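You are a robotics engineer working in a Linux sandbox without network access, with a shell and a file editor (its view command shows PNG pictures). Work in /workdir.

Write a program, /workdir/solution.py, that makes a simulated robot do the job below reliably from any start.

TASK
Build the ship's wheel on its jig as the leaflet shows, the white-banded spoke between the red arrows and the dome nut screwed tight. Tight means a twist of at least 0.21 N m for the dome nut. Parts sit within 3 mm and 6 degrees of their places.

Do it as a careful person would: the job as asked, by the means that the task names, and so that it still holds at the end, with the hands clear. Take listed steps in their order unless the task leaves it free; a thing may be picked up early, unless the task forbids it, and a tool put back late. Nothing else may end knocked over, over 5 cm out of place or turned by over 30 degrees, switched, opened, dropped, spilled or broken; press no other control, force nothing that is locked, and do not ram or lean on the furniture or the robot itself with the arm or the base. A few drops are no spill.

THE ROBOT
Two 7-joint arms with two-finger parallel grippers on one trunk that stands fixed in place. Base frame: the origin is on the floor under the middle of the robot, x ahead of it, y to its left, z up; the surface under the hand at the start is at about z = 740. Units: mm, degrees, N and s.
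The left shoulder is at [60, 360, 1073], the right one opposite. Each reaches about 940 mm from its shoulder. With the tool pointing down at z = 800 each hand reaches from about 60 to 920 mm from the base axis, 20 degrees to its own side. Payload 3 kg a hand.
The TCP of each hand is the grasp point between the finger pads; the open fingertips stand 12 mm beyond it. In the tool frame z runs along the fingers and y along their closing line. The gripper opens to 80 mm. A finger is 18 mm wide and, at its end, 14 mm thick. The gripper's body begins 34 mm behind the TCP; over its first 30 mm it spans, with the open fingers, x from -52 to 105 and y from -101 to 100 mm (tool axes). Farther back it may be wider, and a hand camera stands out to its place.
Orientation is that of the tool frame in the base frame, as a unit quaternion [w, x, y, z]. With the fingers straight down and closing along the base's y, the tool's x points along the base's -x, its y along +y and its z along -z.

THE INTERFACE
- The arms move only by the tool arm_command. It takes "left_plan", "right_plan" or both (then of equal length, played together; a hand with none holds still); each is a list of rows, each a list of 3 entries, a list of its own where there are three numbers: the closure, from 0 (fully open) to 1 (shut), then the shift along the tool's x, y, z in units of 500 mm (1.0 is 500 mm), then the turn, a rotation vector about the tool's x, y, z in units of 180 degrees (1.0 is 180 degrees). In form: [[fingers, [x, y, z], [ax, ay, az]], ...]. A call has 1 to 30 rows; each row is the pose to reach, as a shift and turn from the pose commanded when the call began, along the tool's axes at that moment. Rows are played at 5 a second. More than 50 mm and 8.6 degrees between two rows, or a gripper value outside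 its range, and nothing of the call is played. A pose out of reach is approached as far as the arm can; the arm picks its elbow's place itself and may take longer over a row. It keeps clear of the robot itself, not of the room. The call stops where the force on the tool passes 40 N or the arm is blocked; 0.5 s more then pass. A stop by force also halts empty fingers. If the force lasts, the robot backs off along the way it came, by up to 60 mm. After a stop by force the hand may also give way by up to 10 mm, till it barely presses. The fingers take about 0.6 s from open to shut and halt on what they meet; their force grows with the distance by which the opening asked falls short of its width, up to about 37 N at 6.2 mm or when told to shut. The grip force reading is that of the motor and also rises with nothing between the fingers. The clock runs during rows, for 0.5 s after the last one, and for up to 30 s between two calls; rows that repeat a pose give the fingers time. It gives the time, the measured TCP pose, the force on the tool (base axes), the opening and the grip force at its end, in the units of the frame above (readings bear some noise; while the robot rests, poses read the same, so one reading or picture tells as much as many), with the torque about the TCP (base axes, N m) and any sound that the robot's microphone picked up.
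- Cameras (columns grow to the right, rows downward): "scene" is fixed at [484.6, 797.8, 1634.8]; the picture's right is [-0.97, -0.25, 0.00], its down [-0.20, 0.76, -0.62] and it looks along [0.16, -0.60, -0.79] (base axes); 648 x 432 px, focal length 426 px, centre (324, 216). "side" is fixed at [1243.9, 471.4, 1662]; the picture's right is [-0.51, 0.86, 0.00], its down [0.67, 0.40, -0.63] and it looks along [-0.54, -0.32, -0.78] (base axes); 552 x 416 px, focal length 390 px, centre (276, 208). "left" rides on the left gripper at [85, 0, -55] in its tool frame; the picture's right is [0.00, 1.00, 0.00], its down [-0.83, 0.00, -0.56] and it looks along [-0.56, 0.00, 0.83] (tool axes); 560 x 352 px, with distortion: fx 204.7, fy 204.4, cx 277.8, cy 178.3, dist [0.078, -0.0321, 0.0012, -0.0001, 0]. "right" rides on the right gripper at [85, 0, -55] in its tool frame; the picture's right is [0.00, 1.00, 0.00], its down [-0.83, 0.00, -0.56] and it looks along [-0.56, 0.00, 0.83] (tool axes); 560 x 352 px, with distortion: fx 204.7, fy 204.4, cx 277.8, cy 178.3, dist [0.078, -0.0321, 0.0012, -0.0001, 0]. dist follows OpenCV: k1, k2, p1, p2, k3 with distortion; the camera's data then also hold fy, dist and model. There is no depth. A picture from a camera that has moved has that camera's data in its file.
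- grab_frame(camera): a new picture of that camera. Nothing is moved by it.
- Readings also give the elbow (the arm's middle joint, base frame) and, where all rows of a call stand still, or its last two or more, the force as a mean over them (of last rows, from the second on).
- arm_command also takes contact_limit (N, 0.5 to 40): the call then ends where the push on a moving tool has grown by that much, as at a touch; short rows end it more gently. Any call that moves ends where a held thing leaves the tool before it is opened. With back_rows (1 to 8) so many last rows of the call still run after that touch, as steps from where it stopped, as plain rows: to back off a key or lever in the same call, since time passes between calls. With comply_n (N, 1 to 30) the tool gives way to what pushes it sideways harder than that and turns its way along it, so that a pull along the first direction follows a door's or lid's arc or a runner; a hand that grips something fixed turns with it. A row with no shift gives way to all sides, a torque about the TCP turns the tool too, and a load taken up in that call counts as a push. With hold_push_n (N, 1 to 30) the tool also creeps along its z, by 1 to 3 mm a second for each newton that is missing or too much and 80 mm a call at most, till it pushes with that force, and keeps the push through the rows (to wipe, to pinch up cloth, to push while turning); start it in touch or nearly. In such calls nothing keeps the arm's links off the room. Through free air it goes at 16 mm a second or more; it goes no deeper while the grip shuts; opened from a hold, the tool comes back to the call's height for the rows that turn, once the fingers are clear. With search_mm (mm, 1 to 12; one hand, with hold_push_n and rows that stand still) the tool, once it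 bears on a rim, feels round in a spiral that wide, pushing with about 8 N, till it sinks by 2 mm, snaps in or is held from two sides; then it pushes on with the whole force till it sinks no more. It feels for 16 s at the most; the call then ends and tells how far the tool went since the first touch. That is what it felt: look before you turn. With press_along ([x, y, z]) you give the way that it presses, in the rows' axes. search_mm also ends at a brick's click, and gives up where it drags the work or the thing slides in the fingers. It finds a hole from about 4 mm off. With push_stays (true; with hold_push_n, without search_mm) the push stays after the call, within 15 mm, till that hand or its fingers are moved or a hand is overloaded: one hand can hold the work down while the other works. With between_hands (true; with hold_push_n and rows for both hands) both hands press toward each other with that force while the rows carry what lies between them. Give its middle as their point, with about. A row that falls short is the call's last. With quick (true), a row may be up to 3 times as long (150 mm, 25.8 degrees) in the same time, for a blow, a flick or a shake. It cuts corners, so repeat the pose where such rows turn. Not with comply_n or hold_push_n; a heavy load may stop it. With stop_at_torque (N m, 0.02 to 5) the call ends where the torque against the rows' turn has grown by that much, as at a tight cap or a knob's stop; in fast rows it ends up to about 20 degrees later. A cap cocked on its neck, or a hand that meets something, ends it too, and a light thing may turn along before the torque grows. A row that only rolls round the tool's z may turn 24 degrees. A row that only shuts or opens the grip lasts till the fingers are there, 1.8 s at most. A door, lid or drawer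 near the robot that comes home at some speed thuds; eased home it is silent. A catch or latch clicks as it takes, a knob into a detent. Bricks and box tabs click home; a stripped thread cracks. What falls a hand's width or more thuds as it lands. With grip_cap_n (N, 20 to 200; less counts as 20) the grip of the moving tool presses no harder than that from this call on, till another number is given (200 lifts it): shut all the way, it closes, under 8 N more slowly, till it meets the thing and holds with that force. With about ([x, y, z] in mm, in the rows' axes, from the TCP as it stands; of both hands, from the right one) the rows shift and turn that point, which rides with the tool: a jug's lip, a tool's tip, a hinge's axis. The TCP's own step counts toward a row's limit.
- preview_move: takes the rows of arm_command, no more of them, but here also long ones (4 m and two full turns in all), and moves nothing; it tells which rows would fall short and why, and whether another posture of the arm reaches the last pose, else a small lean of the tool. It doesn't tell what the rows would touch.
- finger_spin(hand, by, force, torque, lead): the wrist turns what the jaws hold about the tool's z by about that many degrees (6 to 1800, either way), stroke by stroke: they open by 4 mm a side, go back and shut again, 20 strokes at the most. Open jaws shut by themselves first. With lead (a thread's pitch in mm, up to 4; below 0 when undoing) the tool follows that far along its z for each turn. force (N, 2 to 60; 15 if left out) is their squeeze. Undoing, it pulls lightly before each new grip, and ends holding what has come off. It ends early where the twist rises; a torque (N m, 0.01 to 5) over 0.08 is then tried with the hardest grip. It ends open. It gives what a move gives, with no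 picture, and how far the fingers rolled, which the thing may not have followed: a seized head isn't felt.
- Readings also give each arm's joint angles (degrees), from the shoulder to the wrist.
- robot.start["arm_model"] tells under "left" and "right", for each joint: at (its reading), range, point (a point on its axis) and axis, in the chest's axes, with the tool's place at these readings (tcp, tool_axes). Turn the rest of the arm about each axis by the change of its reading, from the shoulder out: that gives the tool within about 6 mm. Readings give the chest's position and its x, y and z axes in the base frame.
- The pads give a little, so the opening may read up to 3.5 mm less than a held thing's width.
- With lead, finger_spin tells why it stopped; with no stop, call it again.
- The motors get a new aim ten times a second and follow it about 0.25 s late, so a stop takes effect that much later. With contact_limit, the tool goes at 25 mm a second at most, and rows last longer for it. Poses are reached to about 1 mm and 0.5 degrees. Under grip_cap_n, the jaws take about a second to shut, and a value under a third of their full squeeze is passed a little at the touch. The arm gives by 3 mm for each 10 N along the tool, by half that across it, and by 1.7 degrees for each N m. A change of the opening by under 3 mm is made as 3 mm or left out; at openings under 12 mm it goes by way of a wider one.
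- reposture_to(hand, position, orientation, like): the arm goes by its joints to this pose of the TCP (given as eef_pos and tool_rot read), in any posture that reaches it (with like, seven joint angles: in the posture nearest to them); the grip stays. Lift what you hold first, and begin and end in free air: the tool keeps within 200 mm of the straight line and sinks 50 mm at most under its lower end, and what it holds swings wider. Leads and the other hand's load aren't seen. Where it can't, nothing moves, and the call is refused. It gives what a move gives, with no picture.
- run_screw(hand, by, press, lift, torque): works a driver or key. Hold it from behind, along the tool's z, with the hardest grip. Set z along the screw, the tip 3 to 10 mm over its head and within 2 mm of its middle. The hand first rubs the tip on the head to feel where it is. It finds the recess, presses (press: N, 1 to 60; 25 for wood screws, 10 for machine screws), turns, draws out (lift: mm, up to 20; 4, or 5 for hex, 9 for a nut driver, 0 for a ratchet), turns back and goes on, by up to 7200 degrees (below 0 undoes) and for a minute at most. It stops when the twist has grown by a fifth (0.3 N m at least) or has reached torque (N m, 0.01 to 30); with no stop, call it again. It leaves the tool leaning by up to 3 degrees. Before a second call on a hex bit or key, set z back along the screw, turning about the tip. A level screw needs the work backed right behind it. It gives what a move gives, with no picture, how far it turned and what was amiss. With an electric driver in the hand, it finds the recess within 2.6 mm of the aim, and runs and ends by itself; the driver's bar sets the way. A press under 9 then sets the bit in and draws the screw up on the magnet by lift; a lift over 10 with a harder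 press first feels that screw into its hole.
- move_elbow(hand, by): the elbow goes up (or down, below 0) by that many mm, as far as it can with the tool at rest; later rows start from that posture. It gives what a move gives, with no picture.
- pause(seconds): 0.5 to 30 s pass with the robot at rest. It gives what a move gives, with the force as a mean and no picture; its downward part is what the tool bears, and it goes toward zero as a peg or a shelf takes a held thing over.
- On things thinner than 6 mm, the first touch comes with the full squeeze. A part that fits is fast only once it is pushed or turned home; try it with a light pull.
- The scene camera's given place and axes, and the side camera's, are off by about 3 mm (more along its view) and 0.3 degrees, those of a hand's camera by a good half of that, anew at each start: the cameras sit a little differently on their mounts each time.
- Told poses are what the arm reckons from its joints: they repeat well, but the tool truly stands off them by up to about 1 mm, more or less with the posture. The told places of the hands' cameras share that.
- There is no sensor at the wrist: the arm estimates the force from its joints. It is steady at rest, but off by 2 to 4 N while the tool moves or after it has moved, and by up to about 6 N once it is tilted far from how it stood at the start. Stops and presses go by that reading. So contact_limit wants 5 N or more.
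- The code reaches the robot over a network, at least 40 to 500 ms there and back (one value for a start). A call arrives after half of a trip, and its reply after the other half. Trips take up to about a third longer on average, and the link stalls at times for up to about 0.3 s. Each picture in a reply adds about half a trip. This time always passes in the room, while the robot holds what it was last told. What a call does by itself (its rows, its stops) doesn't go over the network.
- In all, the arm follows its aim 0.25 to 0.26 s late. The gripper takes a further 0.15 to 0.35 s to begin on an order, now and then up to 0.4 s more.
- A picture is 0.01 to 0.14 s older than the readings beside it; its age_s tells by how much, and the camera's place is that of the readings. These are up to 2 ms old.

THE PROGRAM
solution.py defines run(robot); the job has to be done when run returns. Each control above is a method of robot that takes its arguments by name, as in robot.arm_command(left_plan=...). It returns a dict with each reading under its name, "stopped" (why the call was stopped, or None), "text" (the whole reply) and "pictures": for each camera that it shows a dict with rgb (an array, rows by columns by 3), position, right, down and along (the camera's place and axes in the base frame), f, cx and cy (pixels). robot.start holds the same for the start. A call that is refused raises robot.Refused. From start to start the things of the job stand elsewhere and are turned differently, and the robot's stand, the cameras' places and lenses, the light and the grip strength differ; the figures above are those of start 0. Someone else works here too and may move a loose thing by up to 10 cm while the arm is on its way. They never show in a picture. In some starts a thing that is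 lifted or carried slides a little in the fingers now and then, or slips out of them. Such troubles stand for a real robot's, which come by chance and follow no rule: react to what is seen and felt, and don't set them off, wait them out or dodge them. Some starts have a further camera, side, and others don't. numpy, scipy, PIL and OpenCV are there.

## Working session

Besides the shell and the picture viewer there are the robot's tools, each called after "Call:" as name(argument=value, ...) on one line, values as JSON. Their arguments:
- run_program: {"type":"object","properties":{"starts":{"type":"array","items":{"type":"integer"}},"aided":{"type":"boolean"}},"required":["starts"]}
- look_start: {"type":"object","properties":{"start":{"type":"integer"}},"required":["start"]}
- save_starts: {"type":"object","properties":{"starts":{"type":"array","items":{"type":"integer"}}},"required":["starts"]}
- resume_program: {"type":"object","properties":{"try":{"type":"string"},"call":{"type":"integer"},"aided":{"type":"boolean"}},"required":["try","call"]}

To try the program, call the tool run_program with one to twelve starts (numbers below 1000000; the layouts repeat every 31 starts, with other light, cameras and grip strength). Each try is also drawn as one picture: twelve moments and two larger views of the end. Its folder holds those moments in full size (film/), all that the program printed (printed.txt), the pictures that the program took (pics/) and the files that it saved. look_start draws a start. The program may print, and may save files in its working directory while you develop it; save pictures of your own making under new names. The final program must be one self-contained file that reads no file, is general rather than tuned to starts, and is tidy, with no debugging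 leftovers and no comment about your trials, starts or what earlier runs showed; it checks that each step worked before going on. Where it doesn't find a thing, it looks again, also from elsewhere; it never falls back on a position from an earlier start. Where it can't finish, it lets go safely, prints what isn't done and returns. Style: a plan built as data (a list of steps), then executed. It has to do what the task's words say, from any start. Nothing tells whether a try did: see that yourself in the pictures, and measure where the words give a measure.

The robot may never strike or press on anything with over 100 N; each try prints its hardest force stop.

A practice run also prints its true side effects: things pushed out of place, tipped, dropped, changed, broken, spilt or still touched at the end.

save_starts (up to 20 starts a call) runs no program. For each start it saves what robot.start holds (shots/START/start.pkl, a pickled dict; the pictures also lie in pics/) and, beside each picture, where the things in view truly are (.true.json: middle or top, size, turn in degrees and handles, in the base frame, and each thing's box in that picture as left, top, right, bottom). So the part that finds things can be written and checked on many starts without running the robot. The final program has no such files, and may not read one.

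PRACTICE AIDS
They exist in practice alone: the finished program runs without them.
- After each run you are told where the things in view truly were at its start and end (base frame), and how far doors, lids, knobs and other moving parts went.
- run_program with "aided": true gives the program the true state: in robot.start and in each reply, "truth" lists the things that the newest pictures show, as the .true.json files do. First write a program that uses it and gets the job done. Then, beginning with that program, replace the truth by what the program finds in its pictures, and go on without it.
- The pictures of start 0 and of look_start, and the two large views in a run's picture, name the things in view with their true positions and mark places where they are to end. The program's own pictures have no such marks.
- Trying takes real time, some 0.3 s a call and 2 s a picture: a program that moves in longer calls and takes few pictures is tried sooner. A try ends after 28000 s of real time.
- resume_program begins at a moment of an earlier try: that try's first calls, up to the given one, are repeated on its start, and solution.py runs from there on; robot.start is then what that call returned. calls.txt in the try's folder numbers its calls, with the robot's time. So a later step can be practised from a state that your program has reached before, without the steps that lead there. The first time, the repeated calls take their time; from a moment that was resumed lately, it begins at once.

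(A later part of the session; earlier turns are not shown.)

View /workdir/v/m0.png

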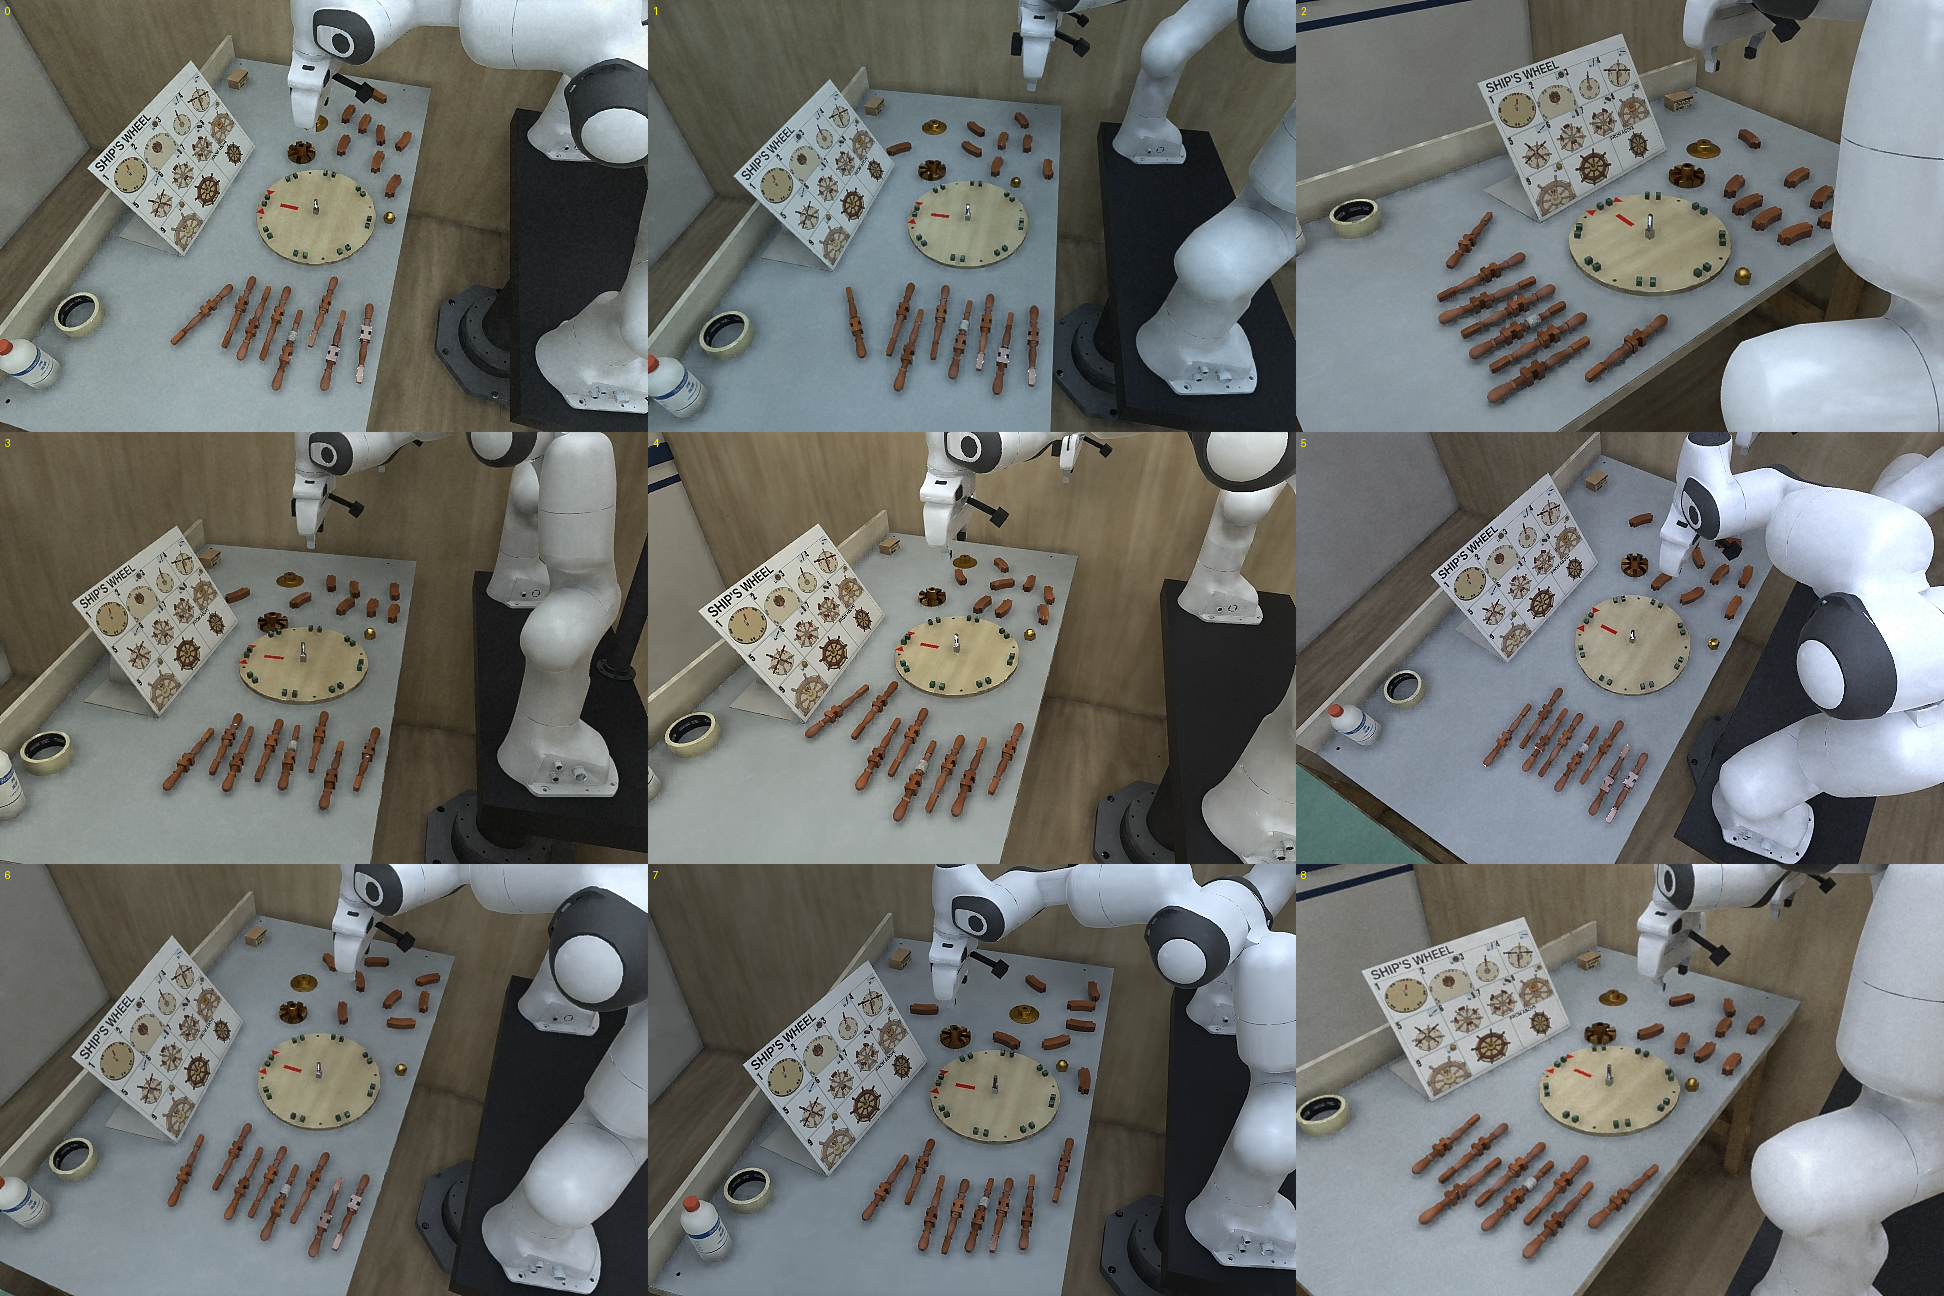

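View /workdir/v/m1.png

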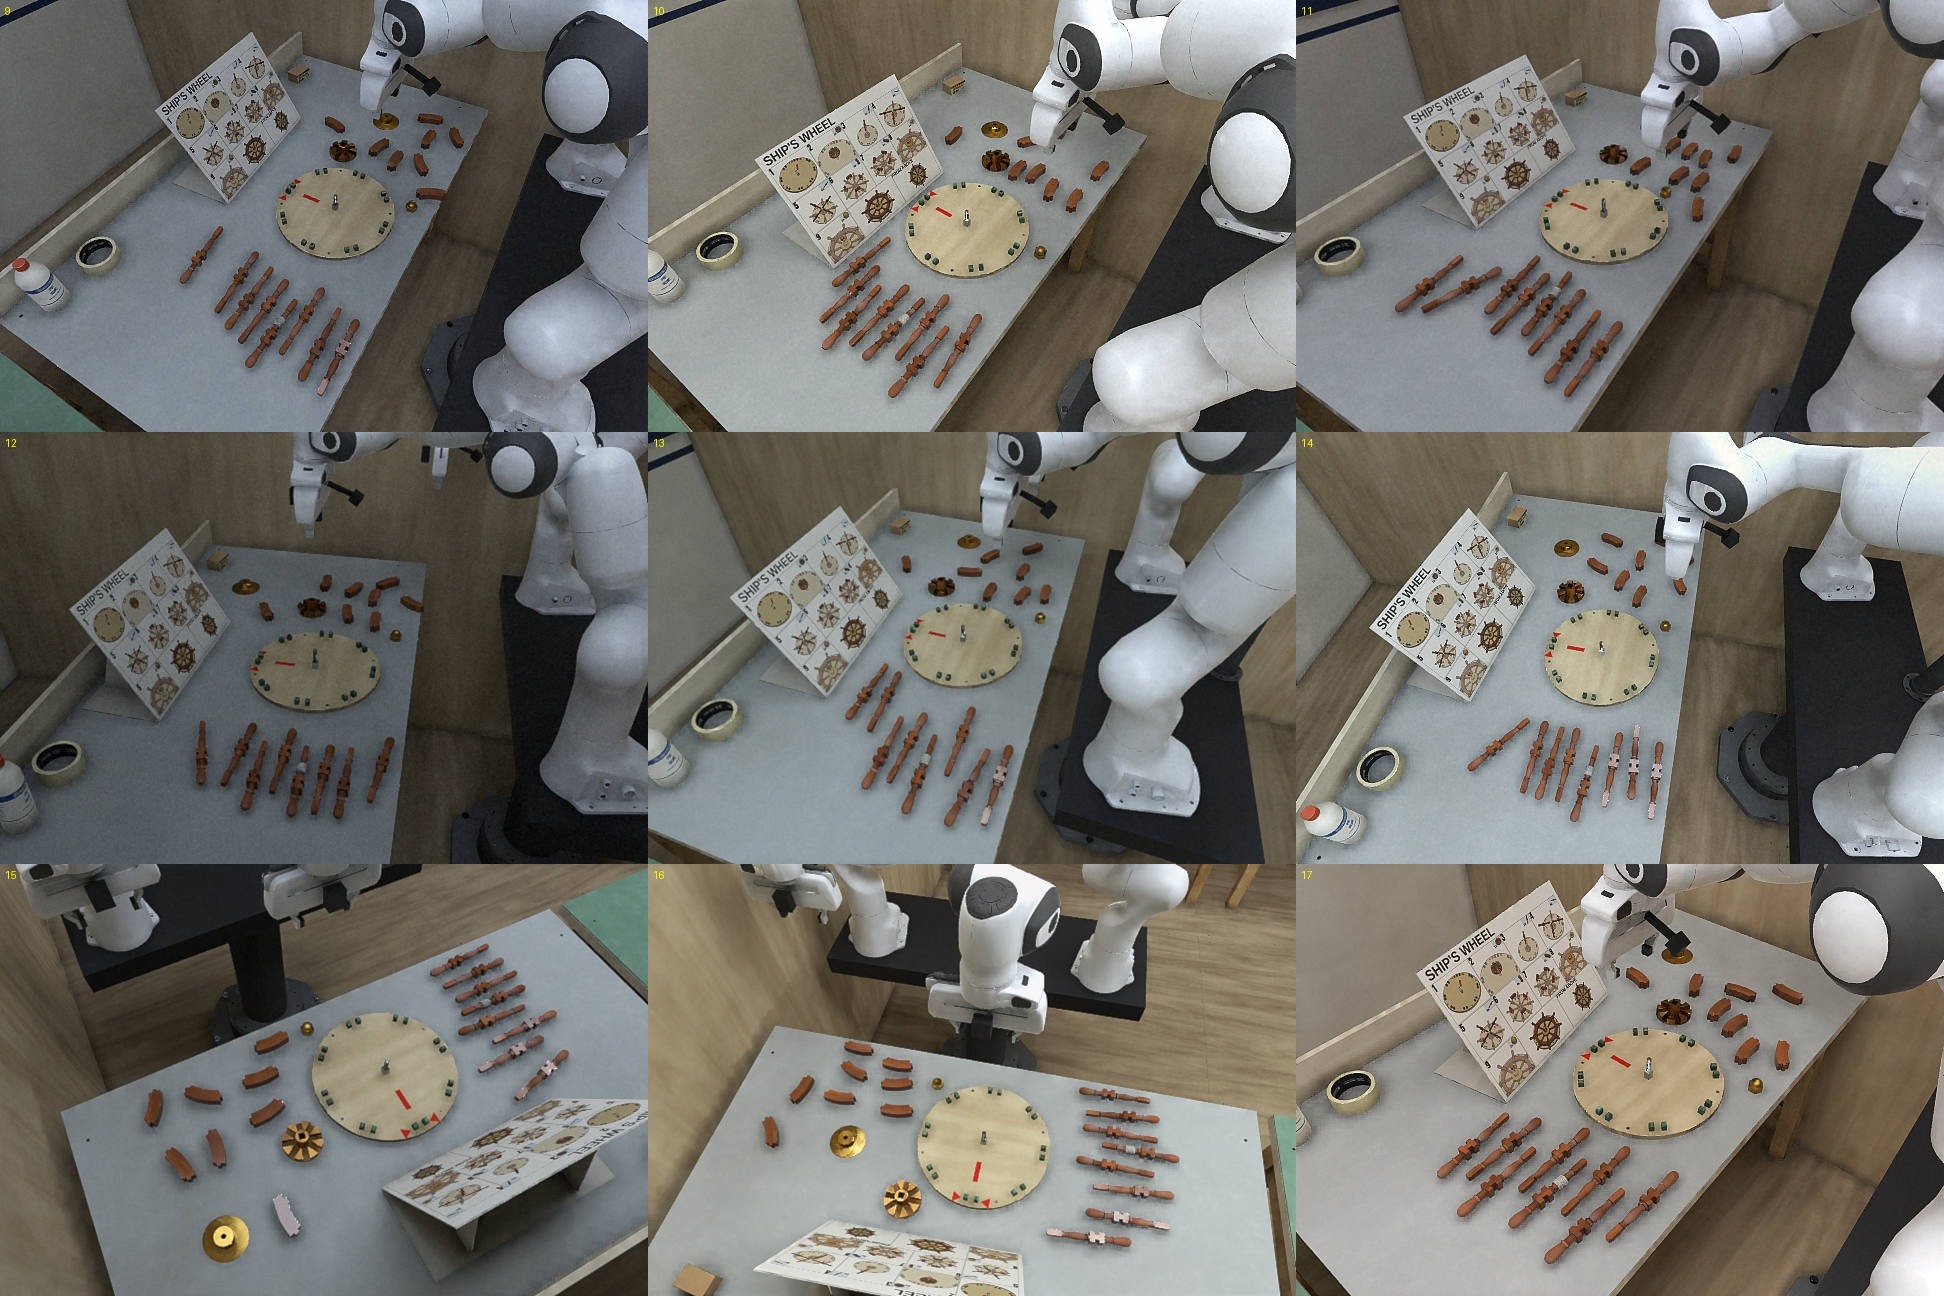

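```bash
cd /workdir; python3 - <<'E'
import json,glob,pickle
import numpy as np
for s in range(31):
    T={}
    for f in glob.glob(f'shots/{s}/pics/*.true.json'):
        for t in json.load(open(f))['things']:
            T[(t['name'],tuple(t['centre']))]=t
    d=pickle.load(open(f'shots/{s}/start.pkl','rb'))
    o=lambda n:' '.join('%d,%d/%d'%(t['centre'][0],t['centre'][1],t['yaw']) for t in sorted(T.values(),key=lambda t:t['centre'][0]) if n in t['name'])
    print(s,list(d['pictures']),d['pictures']['scene']['position'],d['pictures']['left']['f'],d['pictures']['left']['rgb'].shape,'hub',o('hub'),'z',[t['foot_top_z'] for t in T.values() if 'hub' in t['name']])
    if s<12: print('   sp',o('spoke'));print('   seg',o('segm'))
E
```

```text
0 ['scene', 'right', 'left', 'side'] [ 484.6  797.8 1634.8] 204.7 (352, 560, 3) hub 791,-93/5 z [[740.0, 776.0]]
   sp 488,432/-86 548,464/90 593,386/-94 642,489/90 688,439/-90 732,451/89 775,436/-90 851,463/-113
   seg 502,-221/164 503,-29/-11 563,-112/-3 576,-231/11 623,-426/56 635,-270/-4 676,-155/-2
1 ['scene', 'right', 'left', 'side'] [ 397.9  841.3 1532.9] 204.7 (352, 560, 3) hub 677,-119/-173 z [[740.0, 776.0]]
   sp 342,400/-88 398,426/87 443,386/-90 488,411/88 541,378/-87 587,451/89 625,386/-90 719,410/120
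   seg 335,-183/5 406,-304/0 435,-440/-152 486,-306/-3 488,-168/-5 577,-243/53 804,-205/-51
2 ['scene', 'right', 'left', 'side'] [ -24.5  697.5 1421.6] 204.7 (352, 560, 3) hub 757,-158/10 z [[740.0, 776.0]]
   sp 446,287/-84 498,414/90 543,386/-90 587,396/90 634,386/-90 681,399/85 741,377/-88 857,340/125
   seg 441,-267/-11 459,-160/-9 504,-316/11 529,-159/2 588,-171/-2 589,-343/5 656,-204/20
3 ['scene', 'right', 'left', 'side'] [ 305.  1280.7 1583.2] 204.7 (352, 560, 3) hub 708,-45/150 z [[740.0, 776.0]]
   sp 387,423/-96 446,479/88 492,392/-88 537,448/93 584,436/-90 636,471/91 675,436/-90 731,491/81
   seg 391,-156/-3 401,-285/7 453,-176/-1 519,-276/14 528,-169/-18 661,-181/-28 850,-173/145
4 ['scene', 'right', 'left', 'side'] [ 389.7  883.5 1444.7] 204.7 (352, 560, 3) hub 842,-160/-33 z [[740.0, 776.0]]
   sp 487,353/-96 542,413/89 589,420/-92 636,450/89 686,371/-90 730,414/90 791,311/-95 867,338/74
   seg 504,-160/-166 505,-269/14 575,-322/177 618,-158/168 655,-293/-53 684,-161/-13 690,-417/-142
5 ['scene', 'right', 'left', 'side'] [ 209.4  666.4 1762.4] 204.7 (352, 560, 3) hub 613,-122/30 z [[740.0, 776.0]]
   sp 304,462/-90 347,468/92 397,422/-92 439,464/90 490,456/-90 530,464/90 570,424/-88 615,501/90
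   seg 291,-126/0 303,-250/-175 374,-218/-9 402,-349/-61 412,-104/152 461,-247/41 514,-110/-13
6 ['scene', 'right', 'left', 'side'] [ 306.1  802.2 1652.5] 204.7 (352, 560, 3) hub 745,-83/-122 z [[740.0, 776.0]]
   sp 392,432/-94 437,460/91 492,411/-93 539,464/90 584,431/-90 630,452/92 686,403/-89 764,469/99
   seg 396,-259/8 407,-365/-50 437,-147/108 487,-238/-17 583,-396/-70 608,-130/21 725,-342/-136
7 ['scene', 'right', 'left', 'side'] [ 376.1 1130.3 1767.8] 204.7 (352, 560, 3) hub 738,-63/90 z [[740.0, 776.0]]
   sp 389,311/-92 442,435/95 493,456/-89 534,467/89 582,482/-89 628,487/94 686,394/-89 741,452/81
   seg 379,22/-172 400,-372/15 426,-289/-79 471,-109/126 572,-366/50 601,-82/-110 858,-158/101
8 ['scene', 'right', 'left', 'side'] [  76.6  791.6 1441.2] 204.7 (352, 560, 3) hub 729,-98/33 z [[740.0, 776.0]]
   sp 383,313/81 448,414/90 491,367/-88 539,414/90 584,386/-90 631,463/87 681,385/-88 743,397/95
   seg 388,-159/3 407,-361/-1 463,-169/176 473,-302/6 505,-410/31 529,-173/15 624,-176/158
9 ['scene', 'right', 'left', 'side'] [ 241.   776.2 1604.7] 204.7 (352, 560, 3) hub 676,-97/0 z [[740.0, 776.0]]
   sp 386,467/-88 432,462/92 493,436/-90 534,491/88 579,458/-92 626,447/90 677,427/-85 800,408/97
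   seg 382,-57/-64 398,-323/36 450,-154/38 471,-273/0 501,-372/-72 521,-133/1 588,-164/-15
10 ['scene', 'right', 'left', 'side'] [ 140.5  716.9 1594.4] 204.7 (352, 560, 3) hub 667,-136/-90 z [[740.0, 776.0]]
   sp 400,400/-83 448,464/90 491,403/-87 537,441/87 584,436/-90 629,473/94 675,436/-90 718,357/87
   seg 399,-274/-2 404,-122/7 475,-122/11 542,-154/-3 580,-386/-167 592,-135/3 631,-273/-36
11 ['scene', 'right', 'left', 'side'] [ 189.1  886.7 1497.3] 204.7 (352, 560, 3) hub 813,-140/42 z [[740.0, 776.0]]
   sp 488,468/-91 535,466/91 593,436/-90 638,408/95 684,436/-90 731,404/92 812,469/-109 884,490/89
   seg 498,-24/20 506,-318/-176 539,-135/-2 572,-250/8 601,-135/-8 627,-266/-1 715,-124/-8
12 ['scene', 'right', 'left', 'side'] [ 387.6 1261.8 1600.2] 204.7 (352, 560, 3) hub 704,-162/-164 z [[740.0, 776.0]]
13 ['scene', 'right', 'left', 'side'] [ 198.4  883.2 1516.9] 204.7 (352, 560, 3) hub 631,-91/-5 z [[740.0, 776.0]]
14 ['scene', 'right', 'left', 'side'] [ 508.5  676.4 1694.2] 204.7 (352, 560, 3) hub 832,-135/176 z [[740.0, 776.0]]
15 ['scene', 'right', 'left', 'side'] [1163.  -346.2 1715. ] 204.7 (352, 560, 3) hub 796,-208/-104 z [[740.0, 776.0]]
16 ['scene', 'right', 'left', 'side'] [1147.2  195.1 1757.3] 204.7 (352, 560, 3) hub 857,-29/0 z [[740.0, 776.0]]
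17 ['scene', 'right', 'left', 'side'] [ 159.9  784.6 1551.2] 204.7 (352, 560, 3) hub 726,-97/4 z [[740.0, 776.0]]
18 ['scene', 'right', 'left', 'side'] [ -11.1  700.1 1442.2] 204.7 (352, 560, 3) hub 839,-89/-162 z [[740.0, 776.0]]
19 ['scene', 'right', 'left', 'side'] [ 283.9  958.9 1802.5] 204.7 (352, 560, 3) hub 610,-167/-14 z [[740.0, 776.0]]
20 ['scene', 'right', 'left', 'side'] [ 455.3  787.9 1560.7] 204.7 (352, 560, 3) hub 723,-161/178 z [[740.0, 776.0]]
21 ['scene', 'right', 'left', 'side'] [ 296.6 1059.2 1782.9] 204.7 (352, 560, 3) hub 773,-139/116 z [[740.0, 776.0]]
22 ['scene', 'right', 'left', 'side'] [ 356.8  648.9 1611.4] 204.7 (352, 560, 3) hub 912,-220/-104 z [[740.0, 776.0]]
23 ['scene', 'right', 'left', 'side'] [ 406.5  792.4 1569.4] 204.7 (352, 560, 3) hub 763,-102/-98 z [[740.0, 776.0]]
24 ['scene', 'right', 'left', 'side'] [1211.8  275.7 1671.5] 204.7 (352, 560, 3) hub 797,-178/122 z [[740.0, 776.0]]
25 ['scene', 'right', 'left', 'side'] [1086.1  -24.1 1782.7] 204.7 (352, 560, 3) hub 591,-202/177 z [[740.0, 776.0]]
26 ['scene', 'right', 'left', 'side'] [ 381.3  740.  1711.4] 204.7 (352, 560, 3) hub 724,-128/-5 z [[740.0, 776.0]]
27 ['scene', 'right', 'left', 'side'] [1167.   300.9 1698. ] 204.7 (352, 560, 3) hub 846,-92/-88 z [[740.0, 776.0]]
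28 ['scene', 'right', 'left', 'side'] [1230.6  108.5 1599.7] 204.7 (352, 560, 3) hub 688,-155/-90 z [[740.0, 776.0]]
29 ['scene', 'right', 'left', 'side'] [1281.6 -164.  1964.6] 204.7 (352, 560, 3) hub 684,-86/84 z [[740.0, 776.0]]
30 ['scene', 'right', 'left', 'side'] [  64.   747.2 1538.8] 204.7 (352, 560, 3) hub 708,-92/114 z [[740.0, 776.0]]
```

```bash
cd /workdir; cat > geo.py <<'E'
import numpy as np, json, cv2
from PIL import Image
def load(p):
    p=p[:-4] if p.endswith('.png') else p
    c=json.load(open(p+'.json'))
    c={k:(np.array(v) if isinstance(v,list) else v) for k,v in c.items()}
    c['rgb']=np.array(Image.open(p+'.png').convert('RGB'))
    return c
def Rc(c):
    R=np.array([c['right'],c['down'],c['along']],float)
    u,_,v=np.linalg.svd(R); return u@v
def proj(c,P):
    P=np.asarray(P,float)
    q=(P-c['position'])@Rc(c).T
    x=q[...,0]/q[...,2]; y=q[...,1]/q[...,2]
    if 'dist' in c:
        k1,k2,p1,p2,k3=c['dist']; r=x*x+y*y
        g=1+k1*r+k2*r*r+k3*r**3
        x,y=x*g+2*p1*x*y+p2*(r+2*x*x), y*g+p1*(r+2*y*y)+2*p2*x*y
    return np.stack([c['f']*x+c['cx'],c.get('fy',c['f'])*y+c['cy']],-1)
def ray(c,uv):
    uv=np.asarray(uv,float)
    x0=(uv[...,0]-c['cx'])/c['f']; y0=(uv[...,1]-c['cy'])/c.get('fy',c['f'])
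    x,y=x0,y0
    if 'dist' in c:
        k1,k2,p1,p2,k3=c['dist']
        for _ in range(30):
            r=x*x+y*y; g=1+k1*r+k2*r*r+k3*r**3
            x,y=(x0-2*p1*x*y-p2*(r+2*x*x))/g,(y0-p1*(r+2*y*y)-2*p2*x*y)/g
    return np.stack([x,y,np.ones_like(x)],-1)@Rc(c)
def onz(c,uv,z):
    d=ray(c,uv); t=(z-c['position'][2])/d[...,2]
    return c['position']+d*t[...,None]
def tri(cs,uvs):
    A=np.zeros((3,3));b=np.zeros(3)
    for c,uv in zip(cs,uvs):
        d=ray(c,uv);d/=np.linalg.norm(d);M=np.eye(3)-np.outer(d,d);A+=M;b+=M@c['position']
    return np.linalg.solve(A,b)
def rect(c,o,ex,ey,w,h,s):
    """plane picture centred at o; ex right, ey down; w,h mm; s px/mm"""
    u=(np.arange(int(w*s))+.5)/s-w/2; v=(np.arange(int(h*s))+.5)/s-h/2
    U,V=np.meshgrid(u,v)
    P=np.array(o,float)+U[...,None]*np.array(ex,float)+V[...,None]*np.array(ey,float)
    m=proj(c,P).astype(np.float32)
    return cv2.remap(c['rgb'],m[...,0],m[...,1],cv2.INTER_CUBIC)
E
python3 - <<'E'
from geo import *
sc=load('shots/0/pics/000_scene');l=load('shots/0/pics/000_left');sd=load('shots/0/pics/000_side')
for uv in [(458,638),(637,368)]: print(onz(sc,np.array(uv)/2.5,742))
print(tri([sc,sd],[np.array((221,420))/2.5,(231,375)]))
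print(tri([sc,sd],[np.array((478,152))/2.5,(83,258)]))
print('post',onz(sc,np.array((790,532))/2.5,752), 'nut',onz(sc,np.array((973,545))/2.5,752),'cap',onz(l,np.array((310,450))/3,742))
E
```

```text
[969.24522752 323.83832615 742.        ]
[933.31871239 -90.76565166 742.        ]
[1120.35514261  311.4168949   996.93721866]
[1081.84166861  -85.10327505  998.84220743]
post [682.49550155 118.20108835 752.        ] nut [491.56945138  86.86687078 752.        ] cap [ 789.10778483 -240.63430917  742.        ]
```

```bash
cd /workdir; cat > lib_dev.py <<'E'
import numpy as np, math, time
from scipy.spatial.transform import Rotation as Rot
def qR(q): return Rot.from_quat([q[1],q[2],q[3],q[0]]).as_matrix()
DOWN=np.diag([-1.,1,-1])
def Rz(a): return Rot.from_euler('z',a,degrees=True).as_matrix()
def Ry(a): return Rot.from_euler('y',a,degrees=True).as_matrix()
def Rx(a): return Rot.from_euler('x',a,degrees=True).as_matrix()
CAM=np.array([85.,0,-55])
class Dev:
    def __init__(s,robot):
        s.r=robot; s.last=robot.start; s.cl={h:(0. if robot.start[h+'_finger_gap']>78 else 1.) for h in('left','right')}
    def pose(s,h): return np.array(s.last[h+'_eef_pos'],float),qR(s.last[h+'_tool_rot'])
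    def go(s,h,p,R=None,cl=None,step=45,astep=8,hold=0,**kw):
        for it in range(5):
            p0,R0=s.pose(h)
            if R is None: R=R0
            d=R0.T@(np.array(p,float)-p0); w=Rot.from_matrix(R0.T@R).as_rotvec(degrees=True)
            n=max(1,int(math.ceil(max(np.linalg.norm(d)/step,np.linalg.norm(w)/astep))))
            if cl is not None: s.cl[h]=cl
            rows=[[s.cl[h],list(d*(i+1)/n/500),list(w*(i+1)/n/180)] for i in range(min(n,30-hold))]
            rows+=[rows[-1]]*hold
            s.last=s.r.arm_command(**{h+'_plan':rows},**kw)
            if s.last['stopped']: print('STOP',s.last['stopped']); break
            if n<=30-hold: break
        p1,R1=s.pose(h)
        print(h,'t',s.last['t'],'at',p1,'err',np.round(p1-p,1),round(np.degrees(Rot.from_matrix(R1.T@R).magnitude()),1),'F',s.last[h+'_force'],'gap',s.last[h+'_finger_gap'],'J',s.last[h+'_joint angles'],list(s.last['pictures']))
        return s.last
    def cam(s,h,c,R,**kw): return s.go(h,np.array(c,float)-R@CAM,R,**kw)
E
cat lib_dev.py > solution.py; cat >> solution.py <<'E'
def run(robot):
    D=Dev(robot)
    bl=np.array([969.,324,742]);br=np.array([933.,-91,742]);tl=np.array([1120.,311,997]);tr=np.array([1082.,-85,999])
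    n=np.cross(br-bl,tl-bl);n/=np.linalg.norm(n)
    R=Rz(-5)@Ry(-26)@DOWN
    first=True
    for v in (0.75,0.47,0.25):
        for u in ((0.2,0.5,0.8) if v!=0.47 else (0.8,0.5,0.2)):
            c=(bl*(1-u)+br*u)*(1-v)+(tl*(1-u)+tr*u)*v
            r=D.cam('left',c+n*(135 if v>.3 else 145),R)
            if first: print(r['text']); first=False
            if 'left' not in r['pictures']: robot.grab_frame(camera='left')
    D.go('left',[700,118,950],DOWN)
E
```

```text
(no output)
```

Call:
run_program(starts=[0], aided=true)

```text
start 0: the program ran to its end; ended at 16 s after 19 calls; force stops 0; side effects: none; picture: runs/003_start0/film.png
truly, at the start (base frame, mm): wheel hub middle [791.0, -93.0, 758.0], turned 5.0 degrees; wheel spoke middle [732.0, 451.0, 751.0], turned 89.0 degrees; rim segment middle [502.0, -221.0, 750.0], turned 164.0 degrees; wheel spoke middle [593.0, 386.0, 751.0], turned -94.0 degrees; rim segment middle [623.0, -426.0, 750.0], turned 56.0 degrees; king spoke middle [642.0, 489.0, 751.0], turned 90.0 degrees; rim segment middle [563.0, -112.0, 750.0], turned -3.0 degrees; wheel spoke middle [851.0, 463.0, 751.0], turned -113.0 degrees; rim segment middle [576.0, -231.0, 750.0], turned 11.0 degrees; wheel spoke middle [488.0, 432.0, 751.0], turned -86.0 degrees; rim segment middle [503.0, -29.0, 750.0], turned -11.0 degrees; wheel spoke middle [688.0, 439.0, 751.0], turned -90.0 degrees; rim segment middle [635.0, -270.0, 750.0], turned -4.0 degrees; wheel spoke middle [775.0, 436.0, 751.0], turned -90.0 degrees; rim segment middle [676.0, -155.0, 750.0], turned -2.0 degrees; wheel spoke middle [548.0, 464.0, 751.0], turned 90.0 degrees
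truly, at the end (base frame, mm): wheel hub middle [791.0, -93.0, 758.0], turned 5.0 degrees; wheel spoke middle [732.0, 451.0, 751.0], turned 89.0 degrees; rim segment middle [502.0, -221.0, 750.0], turned 164.0 degrees; wheel spoke middle [593.0, 386.0, 751.0], turned -94.0 degrees; rim segment middle [623.0, -426.0, 750.0], turned 56.0 degrees; king spoke middle [642.0, 489.0, 751.0], turned 90.0 degrees; rim segment middle [563.0, -112.0, 750.0], turned -3.0 degrees; wheel spoke middle [851.0, 463.0, 751.0], turned -113.0 degrees; rim segment middle [576.0, -231.0, 750.0], turned 11.0 degrees; wheel spoke middle [488.0, 432.0, 751.0], turned -86.0 degrees; rim segment middle [503.0, -29.0, 750.0], turned -11.0 degrees; wheel spoke middle [688.0, 439.0, 751.0], turned -90.0 degrees; rim segment middle [635.0, -270.0, 750.0], turned -4.0 degrees; wheel spoke middle [775.0, 436.0, 751.0], turned -90.0 degrees; rim segment middle [676.0, -155.0, 750.0], turned -2.0 degrees; wheel spoke middle [548.0, 464.0, 751.0], turned 90.0 degrees
left t 2.8 at [ 881.3  180.7 1030.6] err [-178.   -54.7   40.2] 12.2 F [-0.6, -0.5, 0.3] gap 79.9 J [12.7, 62.1, 0.5, 30.9, -2.8, 73.2, 10.7] []
t: 2.8
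left_eef_pos: [881.3, 180.7, 1030.6]
left_tool_rot: [0.122, 0.023, 0.992, -0.005]
left_force: [-0.6, -0.5, 0.3]
left_wrist_torque: [0.26, -0.12, 0.1]
left_finger_gap: 79.9
left_grip_force: 0.0
left_joint angles: [12.7, 62.1, 0.5, 30.9, -2.8, 73.2, 10.7]
left_elbow: [370.2, 289.9, 1147.9]
left hand out of reach, approached as far as the arm can: row 6 (row 6: the arm is stretched; short by 27.0 mm and 2.0 degrees)
right_eef_pos: [462.6, -449.4, 1055.6]
right_tool_rot: [0.0, 0.0, 1.0, 0.0]
right_force: [0.9, -1.6, 1.6]
right_wrist_torque: [0.28, 0.09, 0.06]
right_finger_gap: 79.9
right_grip_force: 0.0
right_joint angles: [-12.3, -22.5, -0.2, 144.6, -0.1, 58.0, -12.4]
right_elbow: [16.0, -351.1, 1397.2]
left joints allow a turn about the tool's z of: [220.0, -110.0]
chest position: [0.2, -0.0, 1073.0]
chest axes: [[1.0, 0.0, -0.0001], [0.0, 1.0, 0.0], [0.0001, 0.0, 1.0]]
left t 4.0 at [ 881.8  179.1 1030.6] err [-166.2   64.    39.8] 12.1 F [-1.0, 0.5, 1.0] gap 79.9 J [12.8, 64.8, 0.4, 25.9, -2.6, 75.3, 10.6] []
left t 6.1 at [ 881.5  178.2 1030.6] err [-155.3  183.3   39.3] 12.1 F [-1.3, -0.7, 1.0] gap 79.9 J [12.9, 64.6, 0.3, 26.4, -2.6, 75.1, 10.7] []
left t 7.3 at [ 882.2  175.9 1028.7] err [-112.7  181.6  109.3] 11.7 F [-1.0, -1.6, 1.9] gap 79.9 J [13.2, 66.9, 0.0, 22.6, -2.6, 76.2, 10.8] []
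left t 8.8 at [ 883.4  174.3 1025.7] err [-122.6   58.2  106.6] 11.5 F [-1.5, -0.2, 0.9] gap 79.9 J [13.3, 65.9, -0.2, 24.8, -2.4, 74.8, 10.9] []
left t 10.0 at [ 887.2  176.6 1022.4] err [-129.9  -61.3  103.6] 11.0 F [-1.1, -0.2, 0.0] gap 79.9 J [13.0, 66.0, -0.1, 25.4, -2.2, 73.5, 10.7] []
left t 11.3 at [898.8 187.1 998.2] err [-76.6 -53.6 130.4] 9.4 F [-0.5, -0.5, 0.8] gap 79.9 J [12.2, 66.6, -0.5, 28.4, -1.8, 68.2, 9.4] []
left t 12.5 at [901.1 183.  991.1] err [-63.3  65.4 123.2] 8.7 F [-1.6, -0.2, 0.2] gap 79.9 J [12.5, 68.8, -0.6, 25.7, -2.0, 68.2, 9.7] []
left t 13.8 at [900.9 174.9 984.7] err [-52.6 180.3 116.6] 8.3 F [-1.2, 0.1, 2.1] gap 79.9 J [13.2, 69.8, -0.8, 25.0, -2.3, 67.6, 10.4] []
left t 16.2 at [699.5 119.1 950.8] err [-0.5  1.1  0.8] 0.5 F [-0.2, -0.3, 1.1] gap 79.9 J [21.6, 30.2, -1.1, 94.0, 0.6, 55.5, 20.0] []
```

```bash
cd /workdir; cat lib_dev.py > solution.py; cat >> solution.py <<'E'
def run(robot):
    D=Dev(robot)
    bl=np.array([969.,324,742]);br=np.array([933.,-91,742]);tl=np.array([1120.,311,997]);tr=np.array([1082.,-85,999])
    n=np.cross(br-bl,tl-bl);n/=np.linalg.norm(n)
    if n[2]<0:n=-n
    R=Rz(-5)@Ry(-30)@DOWN
    for v in (0.75,0.47,0.25):
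        for u in ((0.2,0.5,0.8) if v!=0.47 else (0.8,0.5,0.2)):
            c=(bl*(1-u)+br*u)*(1-v)+(tl*(1-u)+tr*u)*v
            r=D.cam('left',c+n*(145 if v>.3 else 145),R)
            robot.grab_frame(camera='left')
    D.go('left',[700,118,950],DOWN)
    V=Ry(34)@DOWN
    for c in ([682,118,1000],[682,118,890],[780,118,890],[600,118,890],[492,87,890],[503,-29,880],[563,-112,880],[642,489,890],[593,386,880]):
        D.cam('left',c,V); robot.grab_frame(camera='left')
    D.go('left',[600,400,950],DOWN)
    for p in ([791,-93,815],[789,-240,800],[676,-155,800]):
        D.go('right',np.array(p)+[0,0,60],DOWN); robot.grab_frame(camera='right')
        D.go('right',np.array(p)+[-10,0,0],DOWN); robot.grab_frame(camera='right')
        D.go('right',np.array(p)+[0,0,60],DOWN)
E
```

```text
(no output)
```

Call:
run_program(starts=[0], aided=true)

```text
start 0: the program ran to its end; ended at 47 s after 53 calls; force stops 2, the hardest at 44 N; side effects: none; picture: runs/004_start0/film.png
truly, at the start (base frame, mm): wheel hub middle [791.0, -93.0, 758.0], turned 5.0 degrees; wheel spoke middle [732.0, 451.0, 751.0], turned 89.0 degrees; rim segment middle [502.0, -221.0, 750.0], turned 164.0 degrees; wheel spoke middle [593.0, 386.0, 751.0], turned -94.0 degrees; rim segment middle [623.0, -426.0, 750.0], turned 56.0 degrees; king spoke middle [642.0, 489.0, 751.0], turned 90.0 degrees; rim segment middle [563.0, -112.0, 750.0], turned -3.0 degrees; wheel spoke middle [851.0, 463.0, 751.0], turned -113.0 degrees; rim segment middle [576.0, -231.0, 750.0], turned 11.0 degrees; wheel spoke middle [488.0, 432.0, 751.0], turned -86.0 degrees; rim segment middle [503.0, -29.0, 750.0], turned -11.0 degrees; wheel spoke middle [688.0, 439.0, 751.0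], turned -90.0 degrees; rim segment middle [635.0, -270.0, 750.0], turned -4.0 degrees; wheel spoke middle [775.0, 436.0, 751.0], turned -90.0 degrees; rim segment middle [676.0, -155.0, 750.0], turned -2.0 degrees; wheel spoke middle [548.0, 464.0, 751.0], turned 90.0 degrees
truly, at the end (base frame, mm): wheel hub middle [791.0, -93.0, 758.0], turned 5.0 degrees; wheel spoke middle [732.0, 451.0, 751.0], turned 89.0 degrees; rim segment middle [502.0, -221.0, 750.0], turned 164.0 degrees; wheel spoke middle [593.0, 386.0, 751.0], turned -94.0 degrees; rim segment middle [623.0, -426.0, 750.0], turned 56.0 degrees; king spoke middle [642.0, 489.0, 751.0], turned 90.0 degrees; rim segment middle [563.0, -112.0, 750.0], turned -3.0 degrees; wheel spoke middle [851.0, 463.0, 751.0], turned -113.0 degrees; rim segment middle [576.0, -231.0, 750.0], turned 11.0 degrees; wheel spoke middle [488.0, 432.0, 751.0], turned -86.0 degrees; rim segment middle [503.0, -29.0, 750.0], turned -11.0 degrees; wheel spoke middle [688.0, 439.0, 751.0], turned -90.0 degrees; rim segment middle [635.0, -270.0, 750.0], turned -4.0 degrees; wheel spoke middle [775.0, 436.0, 751.0], turned -90.0 degrees; rim segment middle [676.0, -155.0, 750.0], turned -2.0 degrees; wheel spoke middle [548.0, 464.0, 751.0], turned 90.0 degrees
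9] err [-0.1  0.4  0. ] 0.3 F [1.6, -0.6, 0.8] gap 79.9 J [12.5, 55.8, 9.7, 72.4, 3.3, 84.2, 19.1] []
left t 22.9 at [531.9  86.6 797.1] err [ 0.2 -0.4  0.2] 0.4 F [1.6, 0.3, 1.4] gap 79.9 J [14.4, 41.0, 12.5, 100.7, 6.6, 70.0, 22.6] []
left t 24.5 at [543.1 -29.2 786.3] err [ 0.4 -0.2 -0.6] 0.4 F [-0.1, 0.0, 0.4] gap 79.9 J [22.6, 53.4, 14.5, 80.4, 7.0, 76.3, 31.0] []
left t 26.3 at [591.9 -98.5 786.7] err [-10.8  13.5  -0.2] 0.2 F [0.9, 0.1, 0.3] gap 79.9 J [29.8, 79.4, 16.2, 31.6, 3.8, 97.3, 36.5] []
STOP stopped in row 7 (left hand): the force on the tool passed its limit at 44 N (the readings are from after the stop); the commanded pose is now the measured one
left t 28.8 at [622.5 102.1 791.5] err [ -59.2 -386.9   -5.4] 3.1 F [1.7, -4.2, -1.0] gap 79.9 J [12.2, 54.8, 12.4, 75.8, 1.6, 82.3, 18.5] []
STOP stopped in row 2 (left hand): the force on the tool passed its limit at 42 N (the readings are from after the stop); the commanded pose is now the measured one
left t 30.1 at [621.6 103.8 792.3] err [ -11.1 -282.2    5.4] 5.0 F [1.5, -4.2, -0.3] gap 79.9 J [11.9, 54.6, 12.7, 76.0, 1.3, 82.5, 16.6] []
left t 32.7 at [596.  400.  951.3] err [-4.   0.   1.3] 0.5 F [0.0, -0.6, 0.2] gap 79.9 J [-7.1, 7.3, 2.9, 128.5, -0.4, 44.1, -3.5] []
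right t 35.8 at [790.5 -92.7 875.4] err [-0.5  0.3  0.4] 0.2 F [-0.6, -1.3, 1.3] gap 79.9 J [14.1, 57.3, 10.3, 59.1, -9.6, 64.6, 23.9] []
right t 37.3 at [780.9 -93.3 814.7] err [-0.1 -0.3 -0.3] 0.3 F [0.4, -2.0, 0.6] gap 79.9 J [14.2, 59.7, 9.7, 64.0, -10.1, 56.8, 24.6] []
right t 38.7 at [791.  -92.3 875.8] err [0.  0.7 0.8] 0.1 F [0.5, -2.0, 0.9] gap 79.9 J [14.3, 57.2, 10.0, 59.2, -9.3, 64.4, 23.8] []
right t 40.2 at [ 789.  -240.2  859.9] err [ 0.  -0.2 -0.1] 0.2 F [0.7, -1.3, 0.6] gap 79.9 J [2.8, 48.6, 8.9, 77.2, -7.9, 55.0, 13.2] []
right t 41.6 at [ 779.8 -239.9  801. ] err [0.8 0.1 1. ] 0.3 F [-0.2, -1.8, 1.2] gap 79.9 J [3.3, 52.4, 8.0, 79.7, -8.5, 48.2, 13.9] []
right t 43.0 at [ 788.7 -240.1  858.3] err [-0.3 -0.1 -1.7] 0.2 F [-0.6, -0.9, 0.7] gap 79.9 J [3.1, 48.6, 8.5, 77.2, -7.7, 54.9, 13.3] []
right t 44.5 at [ 676.3 -155.2  860. ] err [ 0.3 -0.2  0. ] 0.2 F [1.7, -1.7, 0.6] gap 79.9 J [7.5, 33.5, 11.8, 104.5, -9.7, 43.0, 24.6] []
right t 45.9 at [ 666.5 -154.7  801.5] err [0.5 0.3 1.5] 0.2 F [-0.7, -1.0, -0.3] gap 79.9 J [8.7, 38.8, 10.4, 105.7, -11.1, 36.5, 25.9] []
right t 47.4 at [ 676.4 -155.   859.1] err [ 0.4  0.  -0.9] 0.2 F [0.6, -1.8, 2.0] gap 79.9 J [7.8, 33.6, 11.5, 104.4, -9.4, 42.9, 24.4] []
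```

```bash
cd /workdir; ls runs/004_start0 runs/004_start0/pics | head -80; head -c 2500 runs/004_start0/printed.txt; python3 - <<'E'
from geo import *
import glob
fs=sorted(glob.glob('runs/004_start0/pics/*left.png'))
print(fs)
fs=[f for f in fs if '/000' not in f]
W=Image.new('RGB',(560*3,352*3))
for i,f in enumerate(fs[:9]):
    r=i//3; c=i%3 if r!=1 else 2-i%3
    W.paste(Image.open(f).rotate(180),(560*c,352*r))
W.save('v/a.png')
E
```

```text
runs/004_start0:
calls.txt
film
film.png
pics
printed.txt
solution.py

runs/004_start0/pics:
000_left.json
000_left.png
000_right.json
000_right.png
000_scene.json
000_scene.png
000_side.json
000_side.png
002_left.json
002_left.png
004_left.json
004_left.png
006_left.json
006_left.png
009_left.json
009_left.png
011_left.json
011_left.png
013_left.json
013_left.png
015_left.json
015_left.png
018_left.json
018_left.png
020_left.json
020_left.png
024_left.json
024_left.png
026_left.json
026_left.png
028_left.json
028_left.png
030_left.json
030_left.png
033_left.json
033_left.png
035_left.json
035_left.png
037_left.json
037_left.png
040_left.json
040_left.png
042_left.json
042_left.png
046_right.json
046_right.png
048_right.json
048_right.png
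051_right.json
051_right.png
054_right.json
054_right.png
057_right.json
057_right.png
059_right.json
059_right.png
left t 2.2 at [ 894.8  186.  1033.5] err [-156.5  -50.1   31. ] 12.7 F [-1.2, -0.3, 1.4] gap 79.9 J [12.2, 64.3, 0.5, 27.7, -3.2, 70.7, 10.1] []
left t 3.4 at [ 894.7  185.8 1033.8] err [-145.3   70.    30.8] 12.7 F [-1.4, -0.4, 1.6] gap 79.9 J [12.2, 64.3, 0.5, 27.7, -3.2, 70.7, 10.1] []
left t 4.6 at [ 895.2  183.5 1032.4] err [-133.6  187.9   29. ] 12.4 F [-0.8, -0.6, 1.2] gap 79.9 J [12.3, 64.6, 0.5, 27.3, -3.2, 70.6, 10.2] []
left t 5.8 at [ 896.   180.6 1031.3] err [-91.  185.6  99.7] 12.1 F [-1.8, -0.4, 1.1] gap 79.9 J [12.6, 64.8, 0.4, 27.3, -3.4, 70.0, 10.5] []
left t 7.0 at [ 896.5  179.5 1029.5] err [-101.5   62.7   98.2] 12.1 F [-2.1, -0.1, 0.7] gap 79.9 J [12.6, 64.8, 0.4, 27.6, -3.4, 69.7, 10.6] []
left t 8.5 at [ 901.1  184.2 1023.4] err [-108.   -54.4   92.4] 11.3 F [-0.8, -0.7, 1.2] gap 79.9 J [12.2, 65.7, 0.5, 27.1, -3.2, 68.5, 10.2] []
left t 9.9 at [918.6 198.7 985.2] err [-57.4 -42.  110.4] 8.3 F [-1.2, -0.5, -0.1] gap 79.9 J [11.0, 70.1, 0.4, 25.9, -3.3, 62.5, 8.3] []
left t 11.0 at [920.3 191.5 976. ] err [-44.7  73.9 101. ] 7.7 F [-0.8, -0.4, 0.4] gap 79.9 J [11.5, 70.5, 0.3, 26.7, -3.3, 60.6, 8.9] []
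left t 12.4 at [920.3 182.2 970.8] err [-33.8 187.7  95.7] 7.1 F [-1.6, 0.4, 1.6] gap 79.9 J [12.9, 70.2, -2.3, 28.2, -1.1, 58.8, 9.2] []
left t 15.1 at [699.9 118.8 950.2] err [-0.1  0.8  0.2] 0.5 F [-0.8, 0.4, 0.5] gap 79.9 J [21.2, 30.3, -0.6, 94.0, 0.3, 55.4, 20.2] []
left t 16.9 at [718.  118.  913.7] err [-3.7  0.   6.8] 5.6 F [-0.1, -0.5, 0.6] gap 79.9 J [16.7, 68.0, 2.6, 31.2, 6.2, 108.0, 18.7] []
left t 18.1 at [716.5 119.1 894.8] err [-5.2  1.1 97.9] 4.5 F [0.4, 0.1, 0.4] gap 79.9 J [16.5, 73.0, 3.2, 24.8, 6.1, 110.3, 18.8] []
left t 19.2 at [716.1 119.2 893. ] err [-103.6    1.2   96.1] 4.5 F [0.6, -0.7, 0.5] gap 79.9 J [16.5, 73.3, 3.2, 24.6, 6.1, 110.3, 18.8] []
left t 21.3 at [639.6 118.4 796.9] err [-0.1  0.4  0. ] 0.3 F [1.6, -0.6, 0.8] gap 79.9 J [12.5, 55.8, 9.7, 72.4, 3.3, 84.2, 19.1] []
left t 22.9 at [531.9  86.6 797.1] err [ 0.2 -0.4  0.2] 0.4 F [1.6, 0.3, 1.4] gap 79.9 J [14.4, 41.0, 12.5, 100.7, 6.6, 70.0, 22.6] []
left t 24.5 at [543.1 -29.2 786.3] err [ 0.4 -0.2 -0.6] 0.4 F [-0.1, 0.0, 0.4] gap 79.9 J [22.6, 53.4, 14.5, 80.4, 7.0, 76.3, 31.0] []
left t 26.3 at [591.9 -98.5 786.7] err [-10.8  13.5  -0.2] 0.2 F [0.9, 0.1, 0.3] gap 79.9 J [29.8, 79.4, 16.2, 31.6, 3.8, 97.3, 36.5] []
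STOP stopped in row 7 (left hand): the force on the tool passed its limit at 44 N (the readings are from after the stop); the comman['runs/004_start0/pics/000_left.png', 'runs/004_start0/pics/002_left.png', 'runs/004_start0/pics/004_left.png', 'runs/004_start0/pics/006_left.png', 'runs/004_start0/pics/009_left.png', 'runs/004_start0/pics/011_left.png', 'runs/004_start0/pics/013_left.png', 'runs/004_start0/pics/015_left.png', 'runs/004_start0/pics/018_left.png', 'runs/004_start0/pics/020_left.png', 'runs/004_start0/pics/024_left.png', 'runs/004_start0/pics/026_left.png', 'runs/004_start0/pics/028_left.png', 'runs/004_start0/pics/030_left.png', 'runs/004_start0/pics/033_left.png', 'runs/004_start0/pics/035_left.png', 'runs/004_start0/pics/037_left.png', 'runs/004_start0/pics/040_left.png', 'runs/004_start0/pics/042_left.png']
```

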